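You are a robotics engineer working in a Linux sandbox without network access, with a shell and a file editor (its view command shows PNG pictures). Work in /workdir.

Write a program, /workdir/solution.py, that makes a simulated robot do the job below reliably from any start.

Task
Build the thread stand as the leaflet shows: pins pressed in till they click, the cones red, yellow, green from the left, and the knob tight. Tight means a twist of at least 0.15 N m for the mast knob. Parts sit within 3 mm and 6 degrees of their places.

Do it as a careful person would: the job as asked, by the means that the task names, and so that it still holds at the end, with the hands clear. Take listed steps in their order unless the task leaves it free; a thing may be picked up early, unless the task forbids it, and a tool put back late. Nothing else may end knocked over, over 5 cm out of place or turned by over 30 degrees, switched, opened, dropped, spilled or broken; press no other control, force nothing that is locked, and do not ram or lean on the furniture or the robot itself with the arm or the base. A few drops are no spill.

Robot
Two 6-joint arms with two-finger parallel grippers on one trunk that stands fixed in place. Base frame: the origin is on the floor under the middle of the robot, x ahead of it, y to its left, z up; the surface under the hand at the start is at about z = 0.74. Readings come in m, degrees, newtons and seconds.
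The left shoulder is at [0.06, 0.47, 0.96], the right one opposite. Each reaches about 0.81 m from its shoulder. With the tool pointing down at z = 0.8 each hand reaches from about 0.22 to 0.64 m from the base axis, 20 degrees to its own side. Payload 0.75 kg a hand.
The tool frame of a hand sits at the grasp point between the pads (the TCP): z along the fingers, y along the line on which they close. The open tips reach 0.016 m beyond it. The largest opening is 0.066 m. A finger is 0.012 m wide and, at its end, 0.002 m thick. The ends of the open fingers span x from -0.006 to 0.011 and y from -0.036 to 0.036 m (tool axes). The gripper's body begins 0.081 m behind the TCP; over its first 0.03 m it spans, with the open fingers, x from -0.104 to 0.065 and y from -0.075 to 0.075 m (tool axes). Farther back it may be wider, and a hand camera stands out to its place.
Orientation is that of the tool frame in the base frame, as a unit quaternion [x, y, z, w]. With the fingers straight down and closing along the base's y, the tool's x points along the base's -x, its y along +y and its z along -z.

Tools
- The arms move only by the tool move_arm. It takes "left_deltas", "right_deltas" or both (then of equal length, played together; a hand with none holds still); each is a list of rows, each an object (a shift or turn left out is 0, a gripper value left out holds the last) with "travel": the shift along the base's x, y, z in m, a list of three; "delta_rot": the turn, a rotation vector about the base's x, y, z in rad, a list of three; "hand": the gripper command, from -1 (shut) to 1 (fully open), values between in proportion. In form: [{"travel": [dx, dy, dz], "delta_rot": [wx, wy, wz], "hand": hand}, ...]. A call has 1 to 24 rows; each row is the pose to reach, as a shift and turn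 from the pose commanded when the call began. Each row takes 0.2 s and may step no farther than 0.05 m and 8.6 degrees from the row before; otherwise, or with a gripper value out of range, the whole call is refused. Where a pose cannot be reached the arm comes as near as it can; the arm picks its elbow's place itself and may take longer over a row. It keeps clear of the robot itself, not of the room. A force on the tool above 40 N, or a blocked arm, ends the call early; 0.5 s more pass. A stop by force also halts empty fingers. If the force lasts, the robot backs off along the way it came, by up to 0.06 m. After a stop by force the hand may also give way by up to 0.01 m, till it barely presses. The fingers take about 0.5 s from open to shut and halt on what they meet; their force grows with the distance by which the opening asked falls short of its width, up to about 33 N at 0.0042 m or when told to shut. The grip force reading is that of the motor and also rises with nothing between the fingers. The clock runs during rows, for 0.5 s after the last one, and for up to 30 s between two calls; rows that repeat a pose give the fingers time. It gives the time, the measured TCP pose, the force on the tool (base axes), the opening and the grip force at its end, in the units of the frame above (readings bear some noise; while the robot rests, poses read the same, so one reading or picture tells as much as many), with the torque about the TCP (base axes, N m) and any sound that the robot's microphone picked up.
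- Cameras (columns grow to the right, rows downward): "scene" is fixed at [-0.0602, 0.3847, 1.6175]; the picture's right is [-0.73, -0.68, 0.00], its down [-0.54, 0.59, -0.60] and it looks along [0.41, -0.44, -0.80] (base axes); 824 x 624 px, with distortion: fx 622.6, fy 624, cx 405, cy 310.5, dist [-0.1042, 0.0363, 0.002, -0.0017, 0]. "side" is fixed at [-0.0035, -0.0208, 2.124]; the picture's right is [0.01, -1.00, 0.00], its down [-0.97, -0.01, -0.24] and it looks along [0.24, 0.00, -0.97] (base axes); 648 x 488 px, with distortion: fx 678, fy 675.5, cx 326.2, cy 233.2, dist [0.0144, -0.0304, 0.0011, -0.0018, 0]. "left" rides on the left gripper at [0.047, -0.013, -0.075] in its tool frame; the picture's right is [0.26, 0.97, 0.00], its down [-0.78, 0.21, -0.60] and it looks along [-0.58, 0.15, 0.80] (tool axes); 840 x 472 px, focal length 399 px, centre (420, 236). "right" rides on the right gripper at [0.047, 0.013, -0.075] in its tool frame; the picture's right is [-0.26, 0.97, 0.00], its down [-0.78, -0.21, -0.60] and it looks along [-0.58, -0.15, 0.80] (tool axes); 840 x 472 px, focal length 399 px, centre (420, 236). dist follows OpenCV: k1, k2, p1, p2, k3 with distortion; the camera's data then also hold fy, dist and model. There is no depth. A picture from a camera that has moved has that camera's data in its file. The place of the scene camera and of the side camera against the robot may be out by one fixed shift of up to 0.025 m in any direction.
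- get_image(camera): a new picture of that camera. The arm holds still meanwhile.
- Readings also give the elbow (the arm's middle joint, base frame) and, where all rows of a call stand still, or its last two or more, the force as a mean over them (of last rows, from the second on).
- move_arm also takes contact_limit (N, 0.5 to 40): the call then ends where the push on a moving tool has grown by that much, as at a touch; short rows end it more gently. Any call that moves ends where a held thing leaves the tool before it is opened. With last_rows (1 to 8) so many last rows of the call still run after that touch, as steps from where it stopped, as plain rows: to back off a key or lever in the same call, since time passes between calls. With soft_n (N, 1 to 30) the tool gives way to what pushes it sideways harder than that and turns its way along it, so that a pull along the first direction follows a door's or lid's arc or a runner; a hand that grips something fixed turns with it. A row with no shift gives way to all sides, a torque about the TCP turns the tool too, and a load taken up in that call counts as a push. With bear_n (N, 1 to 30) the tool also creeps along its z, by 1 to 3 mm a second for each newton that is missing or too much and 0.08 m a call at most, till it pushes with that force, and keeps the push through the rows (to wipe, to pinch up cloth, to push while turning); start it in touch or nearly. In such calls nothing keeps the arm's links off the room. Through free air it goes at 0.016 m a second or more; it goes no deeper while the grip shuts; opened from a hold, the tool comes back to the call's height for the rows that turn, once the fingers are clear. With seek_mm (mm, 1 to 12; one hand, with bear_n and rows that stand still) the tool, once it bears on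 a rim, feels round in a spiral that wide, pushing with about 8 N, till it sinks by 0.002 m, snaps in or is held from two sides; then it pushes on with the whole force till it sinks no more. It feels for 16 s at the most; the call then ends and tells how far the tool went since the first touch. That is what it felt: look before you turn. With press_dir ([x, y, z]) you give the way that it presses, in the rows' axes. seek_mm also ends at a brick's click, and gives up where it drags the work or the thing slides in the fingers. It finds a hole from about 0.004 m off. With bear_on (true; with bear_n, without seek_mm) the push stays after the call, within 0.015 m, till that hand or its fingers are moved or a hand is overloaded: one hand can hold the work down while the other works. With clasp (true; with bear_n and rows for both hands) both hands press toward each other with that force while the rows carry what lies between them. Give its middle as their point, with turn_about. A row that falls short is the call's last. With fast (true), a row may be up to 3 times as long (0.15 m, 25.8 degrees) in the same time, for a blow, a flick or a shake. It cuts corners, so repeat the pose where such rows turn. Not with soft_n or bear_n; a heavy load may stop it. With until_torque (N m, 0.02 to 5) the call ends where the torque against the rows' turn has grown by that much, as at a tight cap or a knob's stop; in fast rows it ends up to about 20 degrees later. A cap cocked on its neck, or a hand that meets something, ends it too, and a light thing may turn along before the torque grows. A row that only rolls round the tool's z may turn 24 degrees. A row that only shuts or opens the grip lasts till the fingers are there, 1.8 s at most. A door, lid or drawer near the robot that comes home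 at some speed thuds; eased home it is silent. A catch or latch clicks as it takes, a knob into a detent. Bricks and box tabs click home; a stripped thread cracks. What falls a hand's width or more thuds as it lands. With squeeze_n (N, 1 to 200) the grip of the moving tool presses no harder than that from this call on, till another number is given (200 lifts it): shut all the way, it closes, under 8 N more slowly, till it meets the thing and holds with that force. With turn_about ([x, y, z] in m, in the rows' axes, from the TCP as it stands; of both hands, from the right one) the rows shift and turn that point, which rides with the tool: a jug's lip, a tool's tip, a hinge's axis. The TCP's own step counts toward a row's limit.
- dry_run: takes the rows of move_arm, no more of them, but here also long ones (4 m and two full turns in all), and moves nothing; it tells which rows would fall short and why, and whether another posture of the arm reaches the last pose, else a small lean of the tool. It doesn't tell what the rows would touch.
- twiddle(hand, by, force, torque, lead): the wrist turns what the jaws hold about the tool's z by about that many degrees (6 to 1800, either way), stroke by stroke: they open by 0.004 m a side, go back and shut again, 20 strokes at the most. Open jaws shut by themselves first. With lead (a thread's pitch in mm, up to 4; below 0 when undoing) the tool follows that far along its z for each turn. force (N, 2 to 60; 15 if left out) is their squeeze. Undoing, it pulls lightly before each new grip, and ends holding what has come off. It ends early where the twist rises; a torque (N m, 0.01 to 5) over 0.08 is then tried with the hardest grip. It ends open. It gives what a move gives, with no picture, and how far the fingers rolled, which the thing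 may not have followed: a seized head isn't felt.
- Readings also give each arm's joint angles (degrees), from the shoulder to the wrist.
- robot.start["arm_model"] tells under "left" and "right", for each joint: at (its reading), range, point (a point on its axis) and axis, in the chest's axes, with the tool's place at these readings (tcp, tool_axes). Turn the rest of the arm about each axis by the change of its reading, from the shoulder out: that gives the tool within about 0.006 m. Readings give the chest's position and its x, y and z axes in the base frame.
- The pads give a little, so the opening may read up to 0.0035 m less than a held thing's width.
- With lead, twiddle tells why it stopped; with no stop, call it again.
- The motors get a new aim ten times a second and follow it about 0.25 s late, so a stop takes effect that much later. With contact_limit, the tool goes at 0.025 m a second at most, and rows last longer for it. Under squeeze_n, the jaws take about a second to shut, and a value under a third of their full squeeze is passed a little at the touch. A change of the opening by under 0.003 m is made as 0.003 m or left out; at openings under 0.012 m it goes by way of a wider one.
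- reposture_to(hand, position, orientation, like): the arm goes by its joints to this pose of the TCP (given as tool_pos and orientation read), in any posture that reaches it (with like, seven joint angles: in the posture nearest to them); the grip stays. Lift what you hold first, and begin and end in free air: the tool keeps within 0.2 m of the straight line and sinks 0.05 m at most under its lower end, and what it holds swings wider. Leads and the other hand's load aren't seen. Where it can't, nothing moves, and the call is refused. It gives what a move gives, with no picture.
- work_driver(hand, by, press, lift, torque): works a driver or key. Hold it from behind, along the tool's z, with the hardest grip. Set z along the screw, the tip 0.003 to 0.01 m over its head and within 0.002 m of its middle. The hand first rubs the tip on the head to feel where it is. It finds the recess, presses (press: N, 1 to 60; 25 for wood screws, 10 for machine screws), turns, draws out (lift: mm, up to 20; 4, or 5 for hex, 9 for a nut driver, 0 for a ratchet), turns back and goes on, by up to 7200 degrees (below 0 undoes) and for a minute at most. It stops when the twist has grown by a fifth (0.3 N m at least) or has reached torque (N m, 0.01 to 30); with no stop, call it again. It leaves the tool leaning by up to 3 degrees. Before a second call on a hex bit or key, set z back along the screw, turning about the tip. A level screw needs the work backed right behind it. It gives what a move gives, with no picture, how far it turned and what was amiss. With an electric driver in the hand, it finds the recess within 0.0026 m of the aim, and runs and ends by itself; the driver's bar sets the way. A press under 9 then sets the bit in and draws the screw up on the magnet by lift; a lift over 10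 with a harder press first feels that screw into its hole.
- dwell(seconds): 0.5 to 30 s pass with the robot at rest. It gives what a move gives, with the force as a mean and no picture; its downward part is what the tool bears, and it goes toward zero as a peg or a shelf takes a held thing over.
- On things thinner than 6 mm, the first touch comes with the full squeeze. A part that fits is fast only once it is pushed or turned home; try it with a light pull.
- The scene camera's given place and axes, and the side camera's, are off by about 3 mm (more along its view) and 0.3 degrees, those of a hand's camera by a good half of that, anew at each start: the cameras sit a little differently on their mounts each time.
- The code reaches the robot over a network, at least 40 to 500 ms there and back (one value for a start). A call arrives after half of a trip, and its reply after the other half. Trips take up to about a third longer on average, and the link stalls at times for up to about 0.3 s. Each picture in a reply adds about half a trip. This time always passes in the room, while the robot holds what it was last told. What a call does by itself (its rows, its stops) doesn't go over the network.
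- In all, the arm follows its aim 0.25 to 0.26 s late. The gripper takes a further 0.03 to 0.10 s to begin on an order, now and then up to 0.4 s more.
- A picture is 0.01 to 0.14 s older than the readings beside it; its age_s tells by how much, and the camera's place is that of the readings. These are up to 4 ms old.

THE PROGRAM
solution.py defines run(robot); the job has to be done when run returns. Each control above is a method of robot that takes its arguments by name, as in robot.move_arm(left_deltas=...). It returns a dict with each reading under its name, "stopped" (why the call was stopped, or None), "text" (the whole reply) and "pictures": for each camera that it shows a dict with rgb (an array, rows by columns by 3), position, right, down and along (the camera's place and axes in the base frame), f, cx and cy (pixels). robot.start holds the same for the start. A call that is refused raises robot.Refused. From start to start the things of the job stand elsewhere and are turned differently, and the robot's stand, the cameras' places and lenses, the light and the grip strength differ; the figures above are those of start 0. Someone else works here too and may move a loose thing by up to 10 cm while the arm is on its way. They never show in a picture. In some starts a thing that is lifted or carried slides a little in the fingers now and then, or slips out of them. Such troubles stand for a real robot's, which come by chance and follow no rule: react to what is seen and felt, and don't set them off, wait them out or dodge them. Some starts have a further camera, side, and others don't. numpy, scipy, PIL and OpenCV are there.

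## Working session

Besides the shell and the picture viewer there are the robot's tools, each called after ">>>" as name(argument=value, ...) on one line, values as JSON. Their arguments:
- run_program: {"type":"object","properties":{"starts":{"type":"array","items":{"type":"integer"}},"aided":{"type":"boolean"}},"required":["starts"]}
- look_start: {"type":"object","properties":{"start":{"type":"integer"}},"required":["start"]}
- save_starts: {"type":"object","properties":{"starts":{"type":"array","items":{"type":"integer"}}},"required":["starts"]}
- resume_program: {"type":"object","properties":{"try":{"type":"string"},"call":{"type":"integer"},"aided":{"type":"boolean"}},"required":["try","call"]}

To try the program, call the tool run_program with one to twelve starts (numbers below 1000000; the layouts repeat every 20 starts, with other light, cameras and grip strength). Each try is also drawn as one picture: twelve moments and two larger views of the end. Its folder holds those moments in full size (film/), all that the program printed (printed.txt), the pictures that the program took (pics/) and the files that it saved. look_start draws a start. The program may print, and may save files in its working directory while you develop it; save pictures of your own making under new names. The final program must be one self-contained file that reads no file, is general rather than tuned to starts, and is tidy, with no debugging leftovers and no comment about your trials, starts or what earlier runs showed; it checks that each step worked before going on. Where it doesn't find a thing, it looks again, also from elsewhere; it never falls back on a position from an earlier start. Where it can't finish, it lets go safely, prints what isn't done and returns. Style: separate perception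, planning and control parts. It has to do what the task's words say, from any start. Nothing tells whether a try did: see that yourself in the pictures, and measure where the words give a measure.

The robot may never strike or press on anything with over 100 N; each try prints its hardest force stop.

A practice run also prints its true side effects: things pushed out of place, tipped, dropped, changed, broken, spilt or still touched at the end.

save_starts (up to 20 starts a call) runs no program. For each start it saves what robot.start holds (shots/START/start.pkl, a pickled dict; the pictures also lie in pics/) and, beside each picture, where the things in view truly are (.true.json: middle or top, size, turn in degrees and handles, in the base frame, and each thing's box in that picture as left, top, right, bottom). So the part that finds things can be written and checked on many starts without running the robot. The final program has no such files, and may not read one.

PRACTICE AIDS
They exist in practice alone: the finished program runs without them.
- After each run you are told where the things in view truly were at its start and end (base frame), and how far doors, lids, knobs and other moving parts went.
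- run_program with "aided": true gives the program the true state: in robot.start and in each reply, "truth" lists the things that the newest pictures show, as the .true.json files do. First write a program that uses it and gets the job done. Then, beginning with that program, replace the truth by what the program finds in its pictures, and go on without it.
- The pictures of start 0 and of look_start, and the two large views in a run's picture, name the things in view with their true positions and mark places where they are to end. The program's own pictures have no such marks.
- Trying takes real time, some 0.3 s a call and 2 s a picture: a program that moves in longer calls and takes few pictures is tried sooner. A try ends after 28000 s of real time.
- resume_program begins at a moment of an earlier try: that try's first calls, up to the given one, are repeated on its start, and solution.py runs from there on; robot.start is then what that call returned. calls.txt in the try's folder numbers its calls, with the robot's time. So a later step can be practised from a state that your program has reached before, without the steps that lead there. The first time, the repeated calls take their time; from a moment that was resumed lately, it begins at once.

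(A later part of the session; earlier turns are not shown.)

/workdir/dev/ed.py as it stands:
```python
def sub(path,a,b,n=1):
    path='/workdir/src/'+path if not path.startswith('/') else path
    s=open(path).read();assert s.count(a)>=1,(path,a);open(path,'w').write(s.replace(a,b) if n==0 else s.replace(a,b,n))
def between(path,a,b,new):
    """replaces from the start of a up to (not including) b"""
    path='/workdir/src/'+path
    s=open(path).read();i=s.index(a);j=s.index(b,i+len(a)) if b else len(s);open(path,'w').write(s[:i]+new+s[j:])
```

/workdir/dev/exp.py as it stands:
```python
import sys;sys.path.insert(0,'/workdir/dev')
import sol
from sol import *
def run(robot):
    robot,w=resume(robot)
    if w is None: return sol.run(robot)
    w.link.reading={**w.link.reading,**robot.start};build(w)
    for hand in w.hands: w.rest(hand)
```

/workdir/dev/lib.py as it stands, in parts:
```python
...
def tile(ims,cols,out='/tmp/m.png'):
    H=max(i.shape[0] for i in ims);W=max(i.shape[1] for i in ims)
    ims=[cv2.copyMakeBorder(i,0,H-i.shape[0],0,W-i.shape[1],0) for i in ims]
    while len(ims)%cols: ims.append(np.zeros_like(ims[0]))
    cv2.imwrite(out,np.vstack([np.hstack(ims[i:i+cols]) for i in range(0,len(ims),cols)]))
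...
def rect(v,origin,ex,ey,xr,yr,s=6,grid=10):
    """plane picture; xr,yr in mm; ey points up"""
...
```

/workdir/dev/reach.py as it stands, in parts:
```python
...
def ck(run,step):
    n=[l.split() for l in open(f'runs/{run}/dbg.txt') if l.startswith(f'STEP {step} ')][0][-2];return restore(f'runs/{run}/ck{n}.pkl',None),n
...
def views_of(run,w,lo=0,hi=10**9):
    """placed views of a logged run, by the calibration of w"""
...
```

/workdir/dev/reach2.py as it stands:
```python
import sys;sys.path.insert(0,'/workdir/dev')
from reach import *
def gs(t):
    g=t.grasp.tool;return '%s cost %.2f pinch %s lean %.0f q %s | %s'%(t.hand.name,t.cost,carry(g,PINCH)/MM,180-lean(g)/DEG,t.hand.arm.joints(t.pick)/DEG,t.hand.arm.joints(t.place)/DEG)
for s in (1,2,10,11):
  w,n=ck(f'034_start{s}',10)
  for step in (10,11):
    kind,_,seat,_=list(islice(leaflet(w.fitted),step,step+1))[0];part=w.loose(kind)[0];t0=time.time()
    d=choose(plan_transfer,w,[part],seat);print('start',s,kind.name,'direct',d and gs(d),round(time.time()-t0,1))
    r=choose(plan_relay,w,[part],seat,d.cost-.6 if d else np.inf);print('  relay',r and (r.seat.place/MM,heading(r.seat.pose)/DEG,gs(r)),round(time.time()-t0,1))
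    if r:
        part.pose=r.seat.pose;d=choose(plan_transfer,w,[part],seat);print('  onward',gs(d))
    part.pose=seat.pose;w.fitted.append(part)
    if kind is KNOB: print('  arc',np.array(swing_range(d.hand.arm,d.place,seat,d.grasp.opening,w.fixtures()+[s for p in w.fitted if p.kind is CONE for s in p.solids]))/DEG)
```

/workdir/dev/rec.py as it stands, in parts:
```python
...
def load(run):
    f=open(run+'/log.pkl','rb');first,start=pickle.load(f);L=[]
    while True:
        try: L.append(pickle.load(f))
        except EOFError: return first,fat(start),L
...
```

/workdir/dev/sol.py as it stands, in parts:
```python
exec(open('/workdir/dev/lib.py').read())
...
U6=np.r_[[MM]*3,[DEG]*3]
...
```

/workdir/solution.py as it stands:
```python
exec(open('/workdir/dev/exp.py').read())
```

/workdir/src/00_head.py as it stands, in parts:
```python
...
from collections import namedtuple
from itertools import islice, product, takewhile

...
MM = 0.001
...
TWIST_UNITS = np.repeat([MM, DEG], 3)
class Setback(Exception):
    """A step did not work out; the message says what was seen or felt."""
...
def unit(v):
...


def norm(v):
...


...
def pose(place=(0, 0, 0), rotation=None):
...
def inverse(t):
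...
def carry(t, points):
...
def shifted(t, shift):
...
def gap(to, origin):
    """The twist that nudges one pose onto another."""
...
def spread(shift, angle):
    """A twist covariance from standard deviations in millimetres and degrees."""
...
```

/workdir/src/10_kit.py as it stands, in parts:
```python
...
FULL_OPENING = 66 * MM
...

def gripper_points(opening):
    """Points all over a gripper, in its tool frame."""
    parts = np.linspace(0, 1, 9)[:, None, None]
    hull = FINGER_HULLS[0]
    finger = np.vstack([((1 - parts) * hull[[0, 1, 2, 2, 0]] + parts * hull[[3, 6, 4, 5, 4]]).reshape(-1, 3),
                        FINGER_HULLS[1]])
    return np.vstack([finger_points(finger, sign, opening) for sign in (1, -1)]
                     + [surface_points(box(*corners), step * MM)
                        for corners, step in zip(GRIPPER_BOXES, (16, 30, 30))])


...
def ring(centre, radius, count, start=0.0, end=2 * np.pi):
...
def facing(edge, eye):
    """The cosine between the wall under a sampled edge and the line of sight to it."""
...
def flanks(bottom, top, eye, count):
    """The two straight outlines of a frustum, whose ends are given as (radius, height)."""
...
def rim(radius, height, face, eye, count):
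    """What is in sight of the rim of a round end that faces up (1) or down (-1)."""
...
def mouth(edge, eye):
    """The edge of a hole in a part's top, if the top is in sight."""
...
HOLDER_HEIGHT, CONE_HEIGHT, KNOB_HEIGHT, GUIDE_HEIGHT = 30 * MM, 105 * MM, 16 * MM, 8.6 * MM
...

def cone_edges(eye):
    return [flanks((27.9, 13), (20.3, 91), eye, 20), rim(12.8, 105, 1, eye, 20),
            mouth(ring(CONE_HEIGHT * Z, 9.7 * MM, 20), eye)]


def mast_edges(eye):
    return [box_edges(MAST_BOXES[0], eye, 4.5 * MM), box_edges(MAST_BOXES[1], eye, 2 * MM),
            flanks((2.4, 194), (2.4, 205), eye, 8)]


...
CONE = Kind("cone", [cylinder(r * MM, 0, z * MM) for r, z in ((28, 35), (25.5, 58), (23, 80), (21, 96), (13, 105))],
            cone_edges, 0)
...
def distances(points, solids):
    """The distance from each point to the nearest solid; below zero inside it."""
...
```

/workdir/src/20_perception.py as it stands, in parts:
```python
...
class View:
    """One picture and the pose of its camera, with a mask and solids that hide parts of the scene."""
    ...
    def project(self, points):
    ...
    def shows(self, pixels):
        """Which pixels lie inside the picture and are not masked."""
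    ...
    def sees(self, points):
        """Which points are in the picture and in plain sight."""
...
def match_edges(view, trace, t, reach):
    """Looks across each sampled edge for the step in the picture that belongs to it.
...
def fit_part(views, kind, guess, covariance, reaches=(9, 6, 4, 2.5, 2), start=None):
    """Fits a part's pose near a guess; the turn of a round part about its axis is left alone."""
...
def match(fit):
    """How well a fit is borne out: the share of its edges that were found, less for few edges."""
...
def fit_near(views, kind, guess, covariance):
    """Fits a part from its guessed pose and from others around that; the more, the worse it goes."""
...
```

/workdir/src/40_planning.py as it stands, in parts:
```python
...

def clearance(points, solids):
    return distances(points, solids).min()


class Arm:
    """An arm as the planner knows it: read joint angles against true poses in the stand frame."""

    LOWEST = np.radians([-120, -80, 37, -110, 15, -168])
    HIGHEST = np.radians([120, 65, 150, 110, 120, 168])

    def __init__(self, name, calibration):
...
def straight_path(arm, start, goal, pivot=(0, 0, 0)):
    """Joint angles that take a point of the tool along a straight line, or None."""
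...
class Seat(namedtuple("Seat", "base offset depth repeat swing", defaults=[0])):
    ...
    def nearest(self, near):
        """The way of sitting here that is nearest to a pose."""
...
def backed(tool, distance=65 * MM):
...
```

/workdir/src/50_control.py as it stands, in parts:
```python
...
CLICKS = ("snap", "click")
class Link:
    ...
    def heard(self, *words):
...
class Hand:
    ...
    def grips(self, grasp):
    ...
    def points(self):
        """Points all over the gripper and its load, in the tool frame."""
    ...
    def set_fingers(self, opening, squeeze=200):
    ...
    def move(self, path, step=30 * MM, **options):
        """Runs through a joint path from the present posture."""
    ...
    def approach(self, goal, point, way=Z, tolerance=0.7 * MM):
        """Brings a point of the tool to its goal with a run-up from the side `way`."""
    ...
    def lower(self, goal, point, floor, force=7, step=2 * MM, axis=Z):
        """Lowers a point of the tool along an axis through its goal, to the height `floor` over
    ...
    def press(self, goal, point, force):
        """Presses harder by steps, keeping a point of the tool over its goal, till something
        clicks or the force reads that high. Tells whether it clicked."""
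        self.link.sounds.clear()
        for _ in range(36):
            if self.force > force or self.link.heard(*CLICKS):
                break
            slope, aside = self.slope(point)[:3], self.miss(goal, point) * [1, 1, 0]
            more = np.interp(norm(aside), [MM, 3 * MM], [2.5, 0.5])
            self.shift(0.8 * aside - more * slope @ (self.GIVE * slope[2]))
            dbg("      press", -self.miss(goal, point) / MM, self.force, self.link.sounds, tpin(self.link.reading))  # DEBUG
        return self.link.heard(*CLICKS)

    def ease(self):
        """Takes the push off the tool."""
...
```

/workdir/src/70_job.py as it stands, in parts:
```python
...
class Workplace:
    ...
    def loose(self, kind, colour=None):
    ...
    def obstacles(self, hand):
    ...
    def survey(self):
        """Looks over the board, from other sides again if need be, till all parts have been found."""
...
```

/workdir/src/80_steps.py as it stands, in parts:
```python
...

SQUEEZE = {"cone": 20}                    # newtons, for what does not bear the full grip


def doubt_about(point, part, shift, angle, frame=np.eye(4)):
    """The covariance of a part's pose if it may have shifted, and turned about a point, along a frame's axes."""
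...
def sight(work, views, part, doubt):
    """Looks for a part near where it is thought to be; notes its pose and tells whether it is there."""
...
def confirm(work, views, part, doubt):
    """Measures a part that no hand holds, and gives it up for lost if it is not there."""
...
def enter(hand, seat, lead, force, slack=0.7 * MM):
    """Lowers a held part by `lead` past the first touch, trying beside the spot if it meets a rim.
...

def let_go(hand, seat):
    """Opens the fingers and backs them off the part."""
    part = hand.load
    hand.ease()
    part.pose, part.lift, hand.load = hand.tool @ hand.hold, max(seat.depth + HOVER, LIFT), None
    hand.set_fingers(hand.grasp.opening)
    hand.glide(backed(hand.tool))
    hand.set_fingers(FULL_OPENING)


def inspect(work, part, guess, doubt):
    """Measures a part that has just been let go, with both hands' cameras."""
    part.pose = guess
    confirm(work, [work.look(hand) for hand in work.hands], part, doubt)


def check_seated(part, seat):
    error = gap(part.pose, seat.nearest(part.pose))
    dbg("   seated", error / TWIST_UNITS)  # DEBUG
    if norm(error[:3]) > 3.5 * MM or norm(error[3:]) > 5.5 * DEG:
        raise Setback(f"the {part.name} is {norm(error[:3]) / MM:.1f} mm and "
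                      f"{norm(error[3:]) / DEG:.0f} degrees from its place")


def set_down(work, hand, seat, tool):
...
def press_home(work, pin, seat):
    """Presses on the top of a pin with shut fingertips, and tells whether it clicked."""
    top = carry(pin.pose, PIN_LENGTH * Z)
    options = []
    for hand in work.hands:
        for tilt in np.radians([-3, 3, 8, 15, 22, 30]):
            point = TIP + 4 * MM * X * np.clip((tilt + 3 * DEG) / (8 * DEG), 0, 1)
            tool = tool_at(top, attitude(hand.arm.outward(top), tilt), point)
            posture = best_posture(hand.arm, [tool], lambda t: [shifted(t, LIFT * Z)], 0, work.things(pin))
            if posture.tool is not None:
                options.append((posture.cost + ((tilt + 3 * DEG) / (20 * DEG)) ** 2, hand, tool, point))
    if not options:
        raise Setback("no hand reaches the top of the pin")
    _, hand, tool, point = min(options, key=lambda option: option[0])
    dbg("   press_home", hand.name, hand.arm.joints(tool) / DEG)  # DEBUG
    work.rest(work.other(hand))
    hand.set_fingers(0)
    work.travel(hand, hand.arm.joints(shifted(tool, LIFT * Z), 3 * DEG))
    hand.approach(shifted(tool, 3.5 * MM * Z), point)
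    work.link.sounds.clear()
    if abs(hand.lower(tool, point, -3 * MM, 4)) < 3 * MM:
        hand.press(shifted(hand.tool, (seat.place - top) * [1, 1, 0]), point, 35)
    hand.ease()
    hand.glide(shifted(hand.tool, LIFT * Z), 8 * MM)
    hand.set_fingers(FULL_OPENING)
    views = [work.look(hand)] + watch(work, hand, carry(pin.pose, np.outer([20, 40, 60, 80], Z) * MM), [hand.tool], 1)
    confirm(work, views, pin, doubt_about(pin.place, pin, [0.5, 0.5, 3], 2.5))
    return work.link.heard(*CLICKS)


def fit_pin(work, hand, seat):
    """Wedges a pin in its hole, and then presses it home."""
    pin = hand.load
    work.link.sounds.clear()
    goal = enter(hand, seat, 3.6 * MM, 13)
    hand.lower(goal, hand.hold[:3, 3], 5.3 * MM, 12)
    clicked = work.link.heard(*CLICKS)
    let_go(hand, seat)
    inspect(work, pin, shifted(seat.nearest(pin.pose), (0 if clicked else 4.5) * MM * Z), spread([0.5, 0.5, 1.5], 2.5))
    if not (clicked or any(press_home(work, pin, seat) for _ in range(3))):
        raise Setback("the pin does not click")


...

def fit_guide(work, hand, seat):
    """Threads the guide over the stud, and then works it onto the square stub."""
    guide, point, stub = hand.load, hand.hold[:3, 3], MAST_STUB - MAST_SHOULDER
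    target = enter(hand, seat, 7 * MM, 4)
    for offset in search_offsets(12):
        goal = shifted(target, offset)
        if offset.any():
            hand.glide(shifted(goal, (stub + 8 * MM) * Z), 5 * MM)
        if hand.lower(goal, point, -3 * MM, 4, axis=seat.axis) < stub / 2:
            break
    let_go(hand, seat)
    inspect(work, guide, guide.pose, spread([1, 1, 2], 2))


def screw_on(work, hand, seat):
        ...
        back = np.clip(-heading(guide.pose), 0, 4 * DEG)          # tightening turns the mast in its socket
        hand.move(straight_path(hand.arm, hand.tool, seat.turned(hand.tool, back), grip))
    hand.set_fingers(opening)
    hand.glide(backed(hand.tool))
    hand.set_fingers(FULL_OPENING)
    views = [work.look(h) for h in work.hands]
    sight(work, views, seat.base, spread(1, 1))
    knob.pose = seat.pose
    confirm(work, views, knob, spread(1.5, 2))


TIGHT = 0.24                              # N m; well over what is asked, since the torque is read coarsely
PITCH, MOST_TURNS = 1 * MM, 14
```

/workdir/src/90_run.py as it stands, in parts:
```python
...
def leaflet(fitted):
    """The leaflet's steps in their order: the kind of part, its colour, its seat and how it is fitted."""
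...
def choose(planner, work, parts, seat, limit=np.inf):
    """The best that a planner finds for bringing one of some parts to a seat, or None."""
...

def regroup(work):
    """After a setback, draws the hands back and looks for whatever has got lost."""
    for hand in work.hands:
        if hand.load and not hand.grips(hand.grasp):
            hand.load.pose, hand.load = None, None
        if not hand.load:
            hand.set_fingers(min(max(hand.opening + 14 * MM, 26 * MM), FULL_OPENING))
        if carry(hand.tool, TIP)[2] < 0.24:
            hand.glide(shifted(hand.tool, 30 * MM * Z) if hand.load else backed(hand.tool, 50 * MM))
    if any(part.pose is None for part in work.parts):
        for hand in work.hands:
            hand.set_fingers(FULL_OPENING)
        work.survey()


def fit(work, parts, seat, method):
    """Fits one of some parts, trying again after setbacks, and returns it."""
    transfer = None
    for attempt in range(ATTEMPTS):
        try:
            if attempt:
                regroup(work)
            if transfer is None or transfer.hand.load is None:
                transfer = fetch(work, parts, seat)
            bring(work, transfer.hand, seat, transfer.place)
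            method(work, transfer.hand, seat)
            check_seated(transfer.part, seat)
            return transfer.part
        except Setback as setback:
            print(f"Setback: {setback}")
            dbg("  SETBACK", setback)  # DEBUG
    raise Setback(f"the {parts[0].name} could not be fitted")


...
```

```bash
cd /workdir; cat > dev/final.py <<'E'
"""true final offsets of fitted parts from an aided log"""
import sys;sys.path.insert(0,'/workdir/dev')
import rec,numpy as np
np.set_printoptions(precision=1,suppress=True)
NOM={'spool pin':[(-20,y,48.8) for y in(85,0,-85)],'cone holder':[(-20,y,30.6) for y in(85,0,-85)],'serger cone':[(-20,y,68.1) for y in(85,0,-85)],'square mast':[(43,0,118.6)],'thread guide':[(14.5,0,204.4)],'mast knob':[(43,0,216.7)]}
for run in sys.argv[1:]:
    first,start,L=rec.load(run);last={};b=None
    for n,name,a,r in [(0,'start',{},start)]+L:
        for t in r.get('truth',[]):
            if t['name']=='stand base': b=np.r_[t['centre'][:2],.749]
        for t in r.get('truth',[]):
            for i,p in enumerate(NOM.get(t['name'],[]) if b is not None else []):
                d=(np.array(t['centre'])-b)*1000-p
                if np.linalg.norm(d)<12: last[t['name'],i]=(d,t.get('tilt'),t.get('yaw'))
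    print(run)
    for nm in NOM: print('  ',nm.ljust(13),'  '.join('%s t%s'%(v[0],v[1])+(' y%s'%v[2] if len(NOM[nm])==1 else '') for k,v in sorted(last.items()) if k[0]==nm))
E
python dev/final.py runs/034_start*; cat > dev/cone.py <<'E'
import sys;sys.path.insert(0,'/workdir/dev')
from reach import *
w,n=ck('034_start2',10)
V=views_of('034_start2',w,0,int(n));ims=[]
c=np.array([-.02,.085,PLATE_TOP])
for p in w.fitted[6:7]:
  c=p.place*[1,1,0]+PLATE_TOP*Z
  cand=[v for v in V if v.n>501 and v.shows(v.project(c+np.array([[0,0,0],[0,0,.105]]))).all() and (c-v.eye)@v.pose[:3,2]>0]
  cand.sort(key=lambda v:-unit(c+.05*Z-v.eye)[2])
  for v in cand[:3]:
    d=unit((c-v.eye)*[1,1,0]);print(v.n,v.name,norm(c-v.eye),unit(c+.05*Z-v.eye))
    ims.append(rect(v,c,np.cross(d,Z),Z,(-40,40),(-20,120),6))
tile(ims,3)
E
python dev/cone.py
```

```text
runs/034_start1
   spool pin     [-0.   0.   0.2] t1  [-0.   0.   0.2] t0  [-0.   0.   0.2] t1
   cone holder   [ 1.  -1.   0.4] t0  [ 1.  -1.   0.4] t0  [1.  0.  0.4] t0
   serger cone   [ 3.  -1.  -0.1] t0  [ 1.  -2.  -0.1] t0  [-0.  -1.  -0.1] t0
   square mast   [-0.   0.   0.4] t0 y0.0
   thread guide  
   mast knob     
runs/034_start10
   spool pin     [0.  0.  0.2] t0  [1.  0.  0.2] t1  [1.  0.  0.2] t1
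   cone holder   [1.  0.  0.4] t0  [1.  0.  0.4] t0  [1.  1.  0.4] t0
   serger cone   [ 2.  -1.  -0.1] t0  [ 2.  -2.  -0.1] t0  [ 2.   1.  -0.1] t0
   square mast   [0.  0.  0.4] t0 y0.0
   thread guide  
   mast knob     
runs/034_start11
   spool pin     [-0.   0.   0.2] t0  [-0.   0.   0.2] t0  [-0.   0.   0.2] t1
   cone holder   [1.  0.  0.4] t0  [1.  0.  0.4] t0  [1.  1.  0.4] t0
   serger cone   [ 2.  -1.  -0.1] t0  [ 2.  -1.  -0.1] t0  [ 1.   0.  -0.1] t0
   square mast   [-0.   0.   0.4] t0 y89.0
   thread guide  
   mast knob     
runs/034_start2
   spool pin     [0.  0.  0.2] t1  [0.  0.  0.2] t1  [0.  0.  0.2] t0
   cone holder   [ 1.  -1.   0.4] t0  [ 1.  -1.   0.4] t0  [1.  0.  0.4] t0
   serger cone   [ 2.  -1.  -0.1] t0  [ 2.  -2.  -0.1] t0  [ 2.  -1.  -0.1] t0
   square mast   [0.  0.  0.4] t0 y90.0
   thread guide  
   mast knob     
732 right 0.4491707295148339 [-0.17  0.94 -0.29]
694 right 0.4492182271686532 [-0.16  0.94 -0.29]
615 right 0.43767602388349125 [-0.27  0.9  -0.35]
```

View /tmp/m.png

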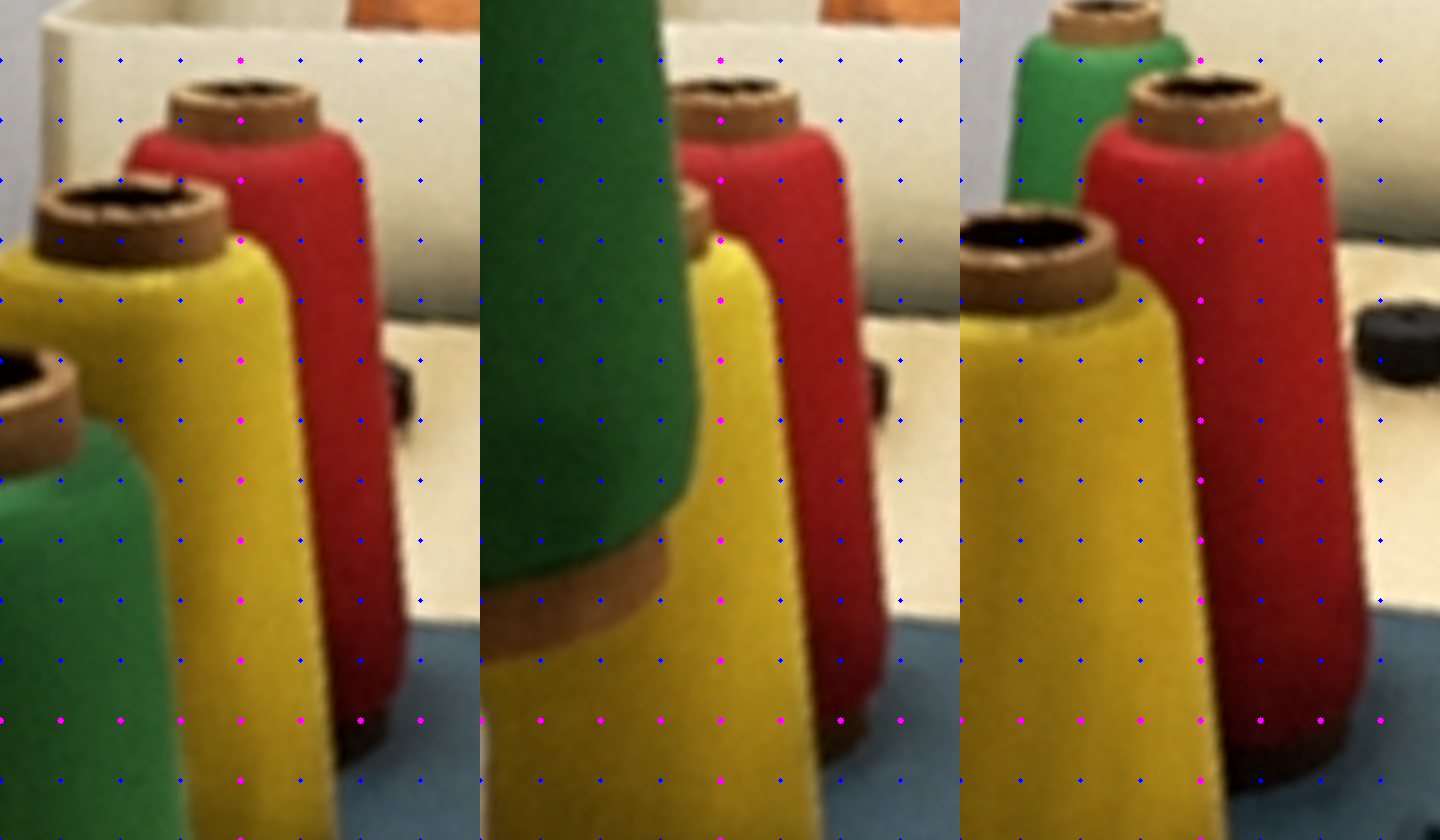

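```bash
cd /workdir; cat > dev/cone.py <<'E'
import sys;sys.path.insert(0,'/workdir/dev')
from reach import *
D=[]
for s in (1,2,10,11):
    run=f'034_start{s}';w,n=ck(run,10);w0,n0=ck(run,0);w6,n6=ck(run,6);w9,n9=ck(run,9)
    for ww,lo,hi in((w6,0,int(n6)),(w9,int(n9)-3,int(n))):
      for v in views_of(run,w,lo,hi):
        v.arm_screens=[]
        for p in ww.parts:
            if p.kind is CONE and norm(p.place-v.eye)<.36:
                t=pose(p.place*[1,1,0]+(PLATE_TOP if p in ww.fitted else 0)*Z)
                v.screens=[x for q in ww.parts if q is not p for x in q.solids]
                if v.sees(carry(t,np.vstack(cone_edges(carry(inverse(t),v.eye)))[:,:3])).mean()>.8:
                    u=View.__new__(View);u.__dict__=dict(v.__dict__);u.rgb=np.uint8(v.rgb);u.channels={};D.append((u.__dict__,t,p.colour))
print(len(D));pickle.dump(D[::2],open('/tmp/cones.pkl','wb'))
E
python dev/cone.py; cat > dev/cone2.py <<'E'
import sys;sys.path.insert(0,'/workdir/dev')
from reach import *
D=pickle.load(open('/tmp/cones.pkl','rb'));R={}
for d,t,c in D:
    v=View.__new__(View);v.__dict__=dict(d);v.rgb=np.float32(v.rgb);v.channels={'colour':v.rgb}
    f=fit_part([v],CONE,t,spread([1.5,1.5,.01],.01),(5,3,2));t=f.pose;eye=carry(inverse(t),v.eye)
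    fl=flanks((27.9,13),(20.3,91),eye,20)
    sets={'flank lo':fl[fl[:,2]<.035],'flank mid':fl[(fl[:,2]>.035)&(fl[:,2]<.065)],'flank hi':fl[fl[:,2]>.065]}
    for nm,e in (('rim',rim(12.8,105,1,eye,20)),('mouth',mouth(ring(CONE_HEIGHT*Z,9.7*MM,20),eye)),('neck',rim(12.8,97,-1,eye,20)),('foot',rim(25,0,-1,eye,20)),('hem',rim(26,6,-1,eye,20)),('shoulder',ring(95*MM*Z,19*MM,20))):
        if len(e): s=facing(e,eye);sets[nm+' near']=e[s>.2];sets[nm+' far']=e[s<-.2];sets[nm+' side']=e[abs(s)<=.2]
    sets['tube']=flanks((12.8,98),(12.8,104),eye,4)
    for nm,e in sets.items():
        if not len(e): continue
        P,px,N,k=match_edges(v,Trace(e,'colour',0),t,3)
        if k: R.setdefault(nm,[]).append((((px-v.project(carry(t,P)))*N).sum(1)*norm(eye-.06*Z)/v.focal[0]/MM,k))
for nm,r in R.items():
    a=np.concatenate([x[0] for x in r]);print(nm.ljust(14),'%4d/%4d'%(len(a),sum(x[1] for x in r)),np.percentile(a,[10,25,50,75,90]) if len(a) else '')
E
python dev/cone2.py
```

```text
45
flank lo        205/ 205 [0.02 0.12 0.22 0.39 0.67]
flank mid       400/ 402 [0.03 0.12 0.24 0.42 0.72]
flank hi        273/ 273 [0.06 0.17 0.34 0.59 0.88]
rim near        168/ 168 [-1.8  -0.45 -0.18 -0.1  -0.03]
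rim far         194/ 194 [-1.16 -0.42 -0.16  0.18  0.69]
rim side         90/  90 [-0.53 -0.4  -0.19 -0.08  0.17]
mouth near      146/ 146 [-0.38 -0.19 -0.03  0.07  0.17]
mouth far       168/ 168 [-0.29 -0.12 -0.02  0.06  0.18]
mouth side       86/  86 [-0.19 -0.05  0.03  0.16  0.34]
neck near       166/ 166 [-1.05 -0.73 -0.34  0.09  0.29]
foot near        79/  83 [-0.81 -0.64 -0.45 -0.18  0.14]
foot side        28/  28 [-0.77 -0.38  0.29  0.59  0.83]
hem near         83/  86 [-1.18 -0.91  0.09  0.7   1.41]
hem side         29/  29 [-0.16  0.16  0.37  0.58  0.79]
shoulder near    97/ 159 [-2.13 -1.9  -1.33  0.41  1.66]
shoulder far    182/ 198 [-1.13  0.09  0.45  0.88  1.39]
shoulder side    78/  95 [-1.49 -1.18  0.57  1.35  1.69]
tube            180/ 180 [-1.09 -0.71 -0.23  0.32  0.56]
neck side        25/  25 [-0.08  0.29  0.35  0.48  0.56]
```

```bash
cd /workdir; for r in runs/034_start*; do stat -c '%y %n' $r/solution.py $r/ck44.pkl $r/dbg.txt $r/film.png 2>/dev/null| cut -c12-19,36-; done; df -h /workdir | tail -1; du -sh runs/034_start2 runs/034_start2/pics runs/034_start2/log.pkl; grep -n "no way" -B6 runs/034_start1/dbg.txt | head -30
```

```text
05:54:05 runs/034_start1/solution.py
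06:22:03 runs/034_start1/dbg.txt
00:00:00 runs/034_start1/film.png
05:54:05 runs/034_start10/solution.py
06:19:45 runs/034_start10/dbg.txt
00:00:00 runs/034_start10/film.png
05:54:05 runs/034_start11/solution.py
06:24:32 runs/034_start11/dbg.txt
00:00:00 runs/034_start11/film.png
05:54:04 runs/034_start2/solution.py
05:55:21 runs/034_start2/ck44.pkl
06:20:58 runs/034_start2/dbg.txt
00:00:00 runs/034_start2/film.png
/dev/vda        252G  3.2G   78G   4% /
122M	runs/034_start2
340-      lower 1.6 [3.42 0.88 0.52] 7.1 ([0.416, 0.031, 0.868], 1, -1.0)
341-   sight mast 0.76 225 [-0.44 -0.05  1.6   0.01  0.17 -0.73] [1, 0] s041
342-   seated [-0.44 -0.05  1.6   0.01  0.17 -0.73]
343-STEP 10 thread guide 710 1248.4
344-  SETBACK no hand can bring the thread guide to its place
345-  SETBACK no hand can bring the thread guide to its place
346:  SETBACK the left arm has no way to its goal
347:  SETBACK the left arm has no way to its goal
348:  SETBACK the left arm has no way to its goal
349:  SETBACK the left arm has no way to its goal
350:  SETBACK the left arm has no way to its goal
351:  SETBACK the left arm has no way to its goal
```

```bash
cd /workdir; cat > /tmp/e.py <<'E'
import sys;sys.path.insert(0,'/workdir/dev')
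from ed import *
between('10_kit.py','def cone_edges','def mast_edges','''def cone_edges(eye):
    return [flanks((28.1, 13), (20.65, 91), eye, 20), rim(12.65, 105, 1, eye, 20), rim(12.65, 97.3, -1, eye, 14),
            rim(24.6, 0, -1, eye, 14), mouth(ring(CONE_HEIGHT * Z, 9.7 * MM, 20), eye)]


''')
sub('00_head.py','from itertools','from functools import lru_cache\nfrom itertools')
sub('10_kit.py','def gripper_points','@lru_cache(64)\ndef gripper_points')
sub('50_control.py','''        self.link.sounds.clear()
        for _ in range(36):''','''        for _ in range(36):''')
sub('50_control.py','''force reads that high. Tells whether it clicked."""''','''force reads that high."""''')
sub('50_control.py','''        return self.link.heard(*CLICKS)

''','''
''')
sub('80_steps.py','''    work.link.sounds.clear()
    if abs(hand.lower''','''    if abs(hand.lower''')
sub('80_steps.py','''with shut fingertips, and tells whether it clicked."""''','''with shut fingertips, and measures how it stands then."""''')
sub('80_steps.py','''    return work.link.heard(*CLICKS)


def fit_pin''','''

def fit_pin''')
between('80_steps.py','    clicked = work.link.heard(*CLICKS)','def fit_guide','''    let_go(hand, seat)
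    wedged = 0 if work.link.heard(*CLICKS) else 4.5 * MM
    inspect(work, pin, shifted(seat.nearest(pin.pose), wedged * Z), spread([0.5, 0.5, 1.5], 2.5))
    for _ in range(4):
        if work.link.heard(*CLICKS):
            return
        press_home(work, pin, seat)
    if not work.link.heard(*CLICKS):
        raise Setback("the pin does not click")


def slide_on(work, hand, seat):
    """Lowers a part onto a pin, or into the socket, till it rests."""
    part, point = hand.load, hand.hold[:3, 3]
    goal = enter(hand, seat, 9 * MM, 5, {"cone": 4 * MM, "holder": 1.2 * MM}.get(part.kind.name, 0.7 * MM))
    height = hand.lower(goal, point, -6 * MM, 5, 6 * MM, seat.axis)
    if part.kind is CONE:                 # it has play on its holder, and bearing down shifts it
        hand.approach(shifted(goal, (height + MM) * seat.axis), point)
    let_go(hand, seat)
    inspect(work, part, seat.nearest(part.pose), spread([1, 1, 3], 2))
    check_seated(part, seat)


''')
sub('80_steps.py','''    inspect(work, guide, guide.pose, spread([1, 1, 2], 2))
''','''    inspect(work, guide, guide.pose, spread([1, 1, 2], 2))
    check_seated(guide, seat)
''')
sub('80_steps.py','''    confirm(work, views, knob, spread(1.5, 2))


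TIGHT = 0.24                              # N m; well over what is asked, since the torque is read coarsely
PITCH, MOST_TURNS = 1 * MM, 14
''','''    sight(work, views, knob, spread(1.5, 2))
    dbg("   seated", gap(knob.pose, seat.nearest(knob.pose)) / TWIST_UNITS)  # DEBUG
''')
sub('80_steps.py','''does not bear the full grip
''','''does not bear the full grip
TIGHT = 0.24                              # N m; well over what is asked, since the torque is read coarsely
PITCH, MOST_TURNS = 1 * MM, 14            # of the knob's thread
''')
sub('90_run.py','''            check_seated(transfer.part, seat)
''','')
between('90_run.py','def regroup','def fit(','''def withdraw(work, hand):
    """Draws a hand back from whatever it is close to, with its load if it still has that."""
    if hand.load:
        hand.squeeze()
        if not hand.grips(hand.grasp):
            hand.load.pose, hand.load = None, None
    if not hand.load:
        hand.set_fingers(np.clip(hand.opening + 14 * MM, 26 * MM, FULL_OPENING))
    if clearance(carry(hand.tool, hand.points()), work.obstacles(hand)) < 12 * MM:
        raised = [shifted(hand.tool, part * LIFT * Z) for part in (1, 0.5)]
        goals = raised if hand.load else [backed(hand.tool, 50 * MM), backed(hand.tool, 25 * MM)] + raised
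        path = next((path for path in (straight_path(hand.arm, hand.tool, goal) for goal in goals) if path is not None), None)
        if path is not None:
            hand.move(path, 10 * MM)


def regroup(work):
    """After a setback, draws the hands back and looks for whatever has got lost."""
    for hand in work.hands:
        withdraw(work, hand)
    if any(part.pose is None for part in work.parts):
        for hand in work.hands:
            if not hand.load:
                hand.set_fingers(FULL_OPENING)
        work.survey()


''')
sub('90_run.py','''        hand.squeeze()
''','''        hand.set_fingers(0, SQUEEZE.get(hand.load.kind.name, 200))
''')
E
python /tmp/e.py; cat > dev/cone3.py <<'E'
import sys;sys.path.insert(0,'/workdir/dev')
from reach import *
D=pickle.load(open('/tmp/cones.pkl','rb'))
for d,t,c in D:
    v=View.__new__(View);v.__dict__=dict(d);v.rgb=np.float32(v.rgb);v.channels={'colour':v.rgb}
    f=fit_near([v],CONE,t,spread([1,1,3],2));print(c,round(match(f),2),gap(f.pose,t)/U6)
E
python dev/cone3.py; sed -n '/^def fit_pin/,/^def slide_on/p' src/80_steps.py; python dev/reach2.py | grep -i guide -A1 | cut -c1-60,150-
```

```text
red 0.84 [ 1.14 -0.48 -1.38  0.02  0.62  0.  ]
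red 0.87 [ 0.05 -0.4  -0.28  0.28  0.11  0.  ]
green 0.87 [ 0.01 -0.08 -0.12 -0.    0.19 -0.  ]
red 0.8 [ 0.3  -0.43  0.68  0.5  -0.69 -0.  ]
green 0.85 [-0.63  0.04  0.74  0.37  0.07  0.  ]
yellow 0.81 [ 1.56 -1.37  1.2   0.11 -0.51  0.  ]
red 0.86 [ 0.37 -0.02 -0.49  0.05 -0.11  0.  ]
red 0.86 [ 0.1  -0.25  0.01  0.29  0.27  0.  ]
yellow 0.88 [-0.06 -0.21  0.58 -0.12  0.3  -0.  ]
red 0.78 [ 0.79  0.17 -1.16 -1.34  0.67  0.  ]
green 0.85 [-0.3  -0.46  0.87  0.52  0.21 -0.  ]
yellow 0.87 [-0.24 -0.71  1.01  0.23 -0.21  0.  ]
red 0.85 [ 1.09 -0.76  0.26  0.04 -0.06  0.  ]
yellow 0.87 [0.38 0.18 0.56 0.04 0.13 0.  ]
yellow 0.88 [ 0.5   0.05  0.34  0.12  0.09 -0.  ]
green 0.88 [-0.02 -0.21 -0.02  0.    0.05  0.  ]
green 0.86 [ 0.12  0.33 -0.18 -0.21  0.4  -0.  ]
green 0.8 [-0.08  0.11  0.52 -0.28  0.19  0.  ]
red 0.86 [ 0.12 -0.3  -0.43 -0.04 -0.05  0.  ]
red 0.85 [ 0.12 -0.11  0.35  0.02 -0.04 -0.  ]
red 0.82 [ 0.47  0.31 -0.64 -2.08  0.88 -0.  ]
green 0.7 [ 0.66 -1.06 -0.22 -1.53 -0.51 -0.  ]
green 0.87 [ 0.98 -0.75 -0.2   0.17  0.4  -0.  ]
def fit_pin(work, hand, seat):
    """Wedges a pin in its hole, and then presses it home."""
    pin = hand.load
    work.link.sounds.clear()
    goal = enter(hand, seat, 3.6 * MM, 13)
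    hand.lower(goal, hand.hold[:3, 3], 5.3 * MM, 12)
    let_go(hand, seat)
    wedged = 0 if work.link.heard(*CLICKS) else 4.5 * MM
    inspect(work, pin, shifted(seat.nearest(pin.pose), wedged * Z), spread([0.5, 0.5, 1.5], 2.5))
    for _ in range(4):
        if work.link.heard(*CLICKS):
            return
        press_home(work, pin, seat)
    if not work.link.heard(*CLICKS):
        raise Setback("the pin does not click")


def slide_on(work, hand, seat):
start 1 thread guide direct right cost 1.14 pinch [  0.   -11  13.7   70.45 136.72] 0.8
  relay None 6.3
--
start 2 thread guide direct None 4.4
  relay (array([   4., -260.,    0.]), np.float64(0.0), 'rig7] | [ 40.03  41.02  86.13   0.12  53.38 -50.75]') 41.5
--
start 10 thread guide direct right cost 1.16 pinch [  0.   -87  19.91  74.7  126.58] 0.4
  relay None 0.9
--
start 11 thread guide direct None 6.9
  relay (array([   4., -260.,    0.]), np.float64(0.0), 'rig2] | [ 44.73  34.45  99.24   0.72  43.82 -43.6 ]') 59.9
```

```bash
cd /workdir; cat > /tmp/e.py <<'E'
import sys;sys.path.insert(0,'/workdir/dev')
from ed import *
sub('40_planning.py','''def clearance(points, solids):
    return distances(points, solids).min()
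''','''def clearance(points, solids):
    """The least distance between some points and some solids, up to as much as is of interest."""
    least, across = 25 * MM, np.transpose(points).copy()
    for solid in solids:
        reach = np.abs(solid.pose[:3, :3]) @ solid.half + max(least, 0)
        near = np.all([np.abs(row - middle) < half for row, middle, half in zip(across, solid.pose[:3, 3], reach)], 0)
        if near.any():
            least = min(least, distances(points[near], [solid]).min())
    return least
''')
E
python /tmp/e.py; cat > /tmp/p.py <<'E'
import sys;sys.path.insert(0,'/workdir/dev')
from reach import *
import cProfile,pstats
w,n=ck('034_start11',10);kind,_,seat,_=list(islice(leaflet(w.fitted),10,11))[0];part=w.loose(kind)[0]
cProfile.run('r=choose(plan_relay,w,[part],seat)','/tmp/prof');print(r.cost);pstats.Stats('/tmp/prof').sort_stats('cumtime').print_stats(14)
E
python /tmp/p.py | cut -c1-150 | grep -v "^$"
```

```text
2.787310092844459
Mon Dec 28 06:37:30 2026    /tmp/prof
         22253839 function calls in 24.642 seconds
   Ordered by: cumulative time
   List reduced from 183 to 14 due to restriction <14>
   ncalls  tottime  percall  cumtime  percall filename:lineno(function)
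        1    0.000    0.000   24.654   24.654 {built-in method builtins.exec}
        1    0.000    0.000   24.654   24.654 <string>:1(<module>)
        1    0.000    0.000   24.654   24.654 /workdir/src/90_run.py:27(choose)
        1    0.006    0.006   24.653   24.653 /workdir/src/40_planning.py:285(plan_relay)
      180    0.123    0.001   24.338    0.135 /workdir/src/40_planning.py:252(plan_transfer)
    49944    0.179    0.000   24.214    0.000 /workdir/src/40_planning.py:244(posture)
    15117    0.825    0.000   24.020    0.002 /workdir/src/40_planning.py:206(best_posture)
    34137    0.284    0.000   11.965    0.000 /workdir/src/40_planning.py:54(joints)
     8603    0.025    0.000    4.635    0.001 /workdir/src/40_planning.py:48(bend)
     8603    0.095    0.000    4.581    0.001 /workdir/src/30_calibration.py:61(weight_torques)
  1330296    0.954    0.000    4.255    0.000 /workdir/src/10_kit.py:250(is_low)
     2791    2.503    0.001    4.081    0.001 /workdir/src/40_planning.py:20(clearance)
   148952    1.625    0.000    4.019    0.000 /workdir/src/00_head.py:48(turn)
    34140    0.233    0.000    3.792    0.000 /workdir/src/30_calibration.py:93(frame)
```

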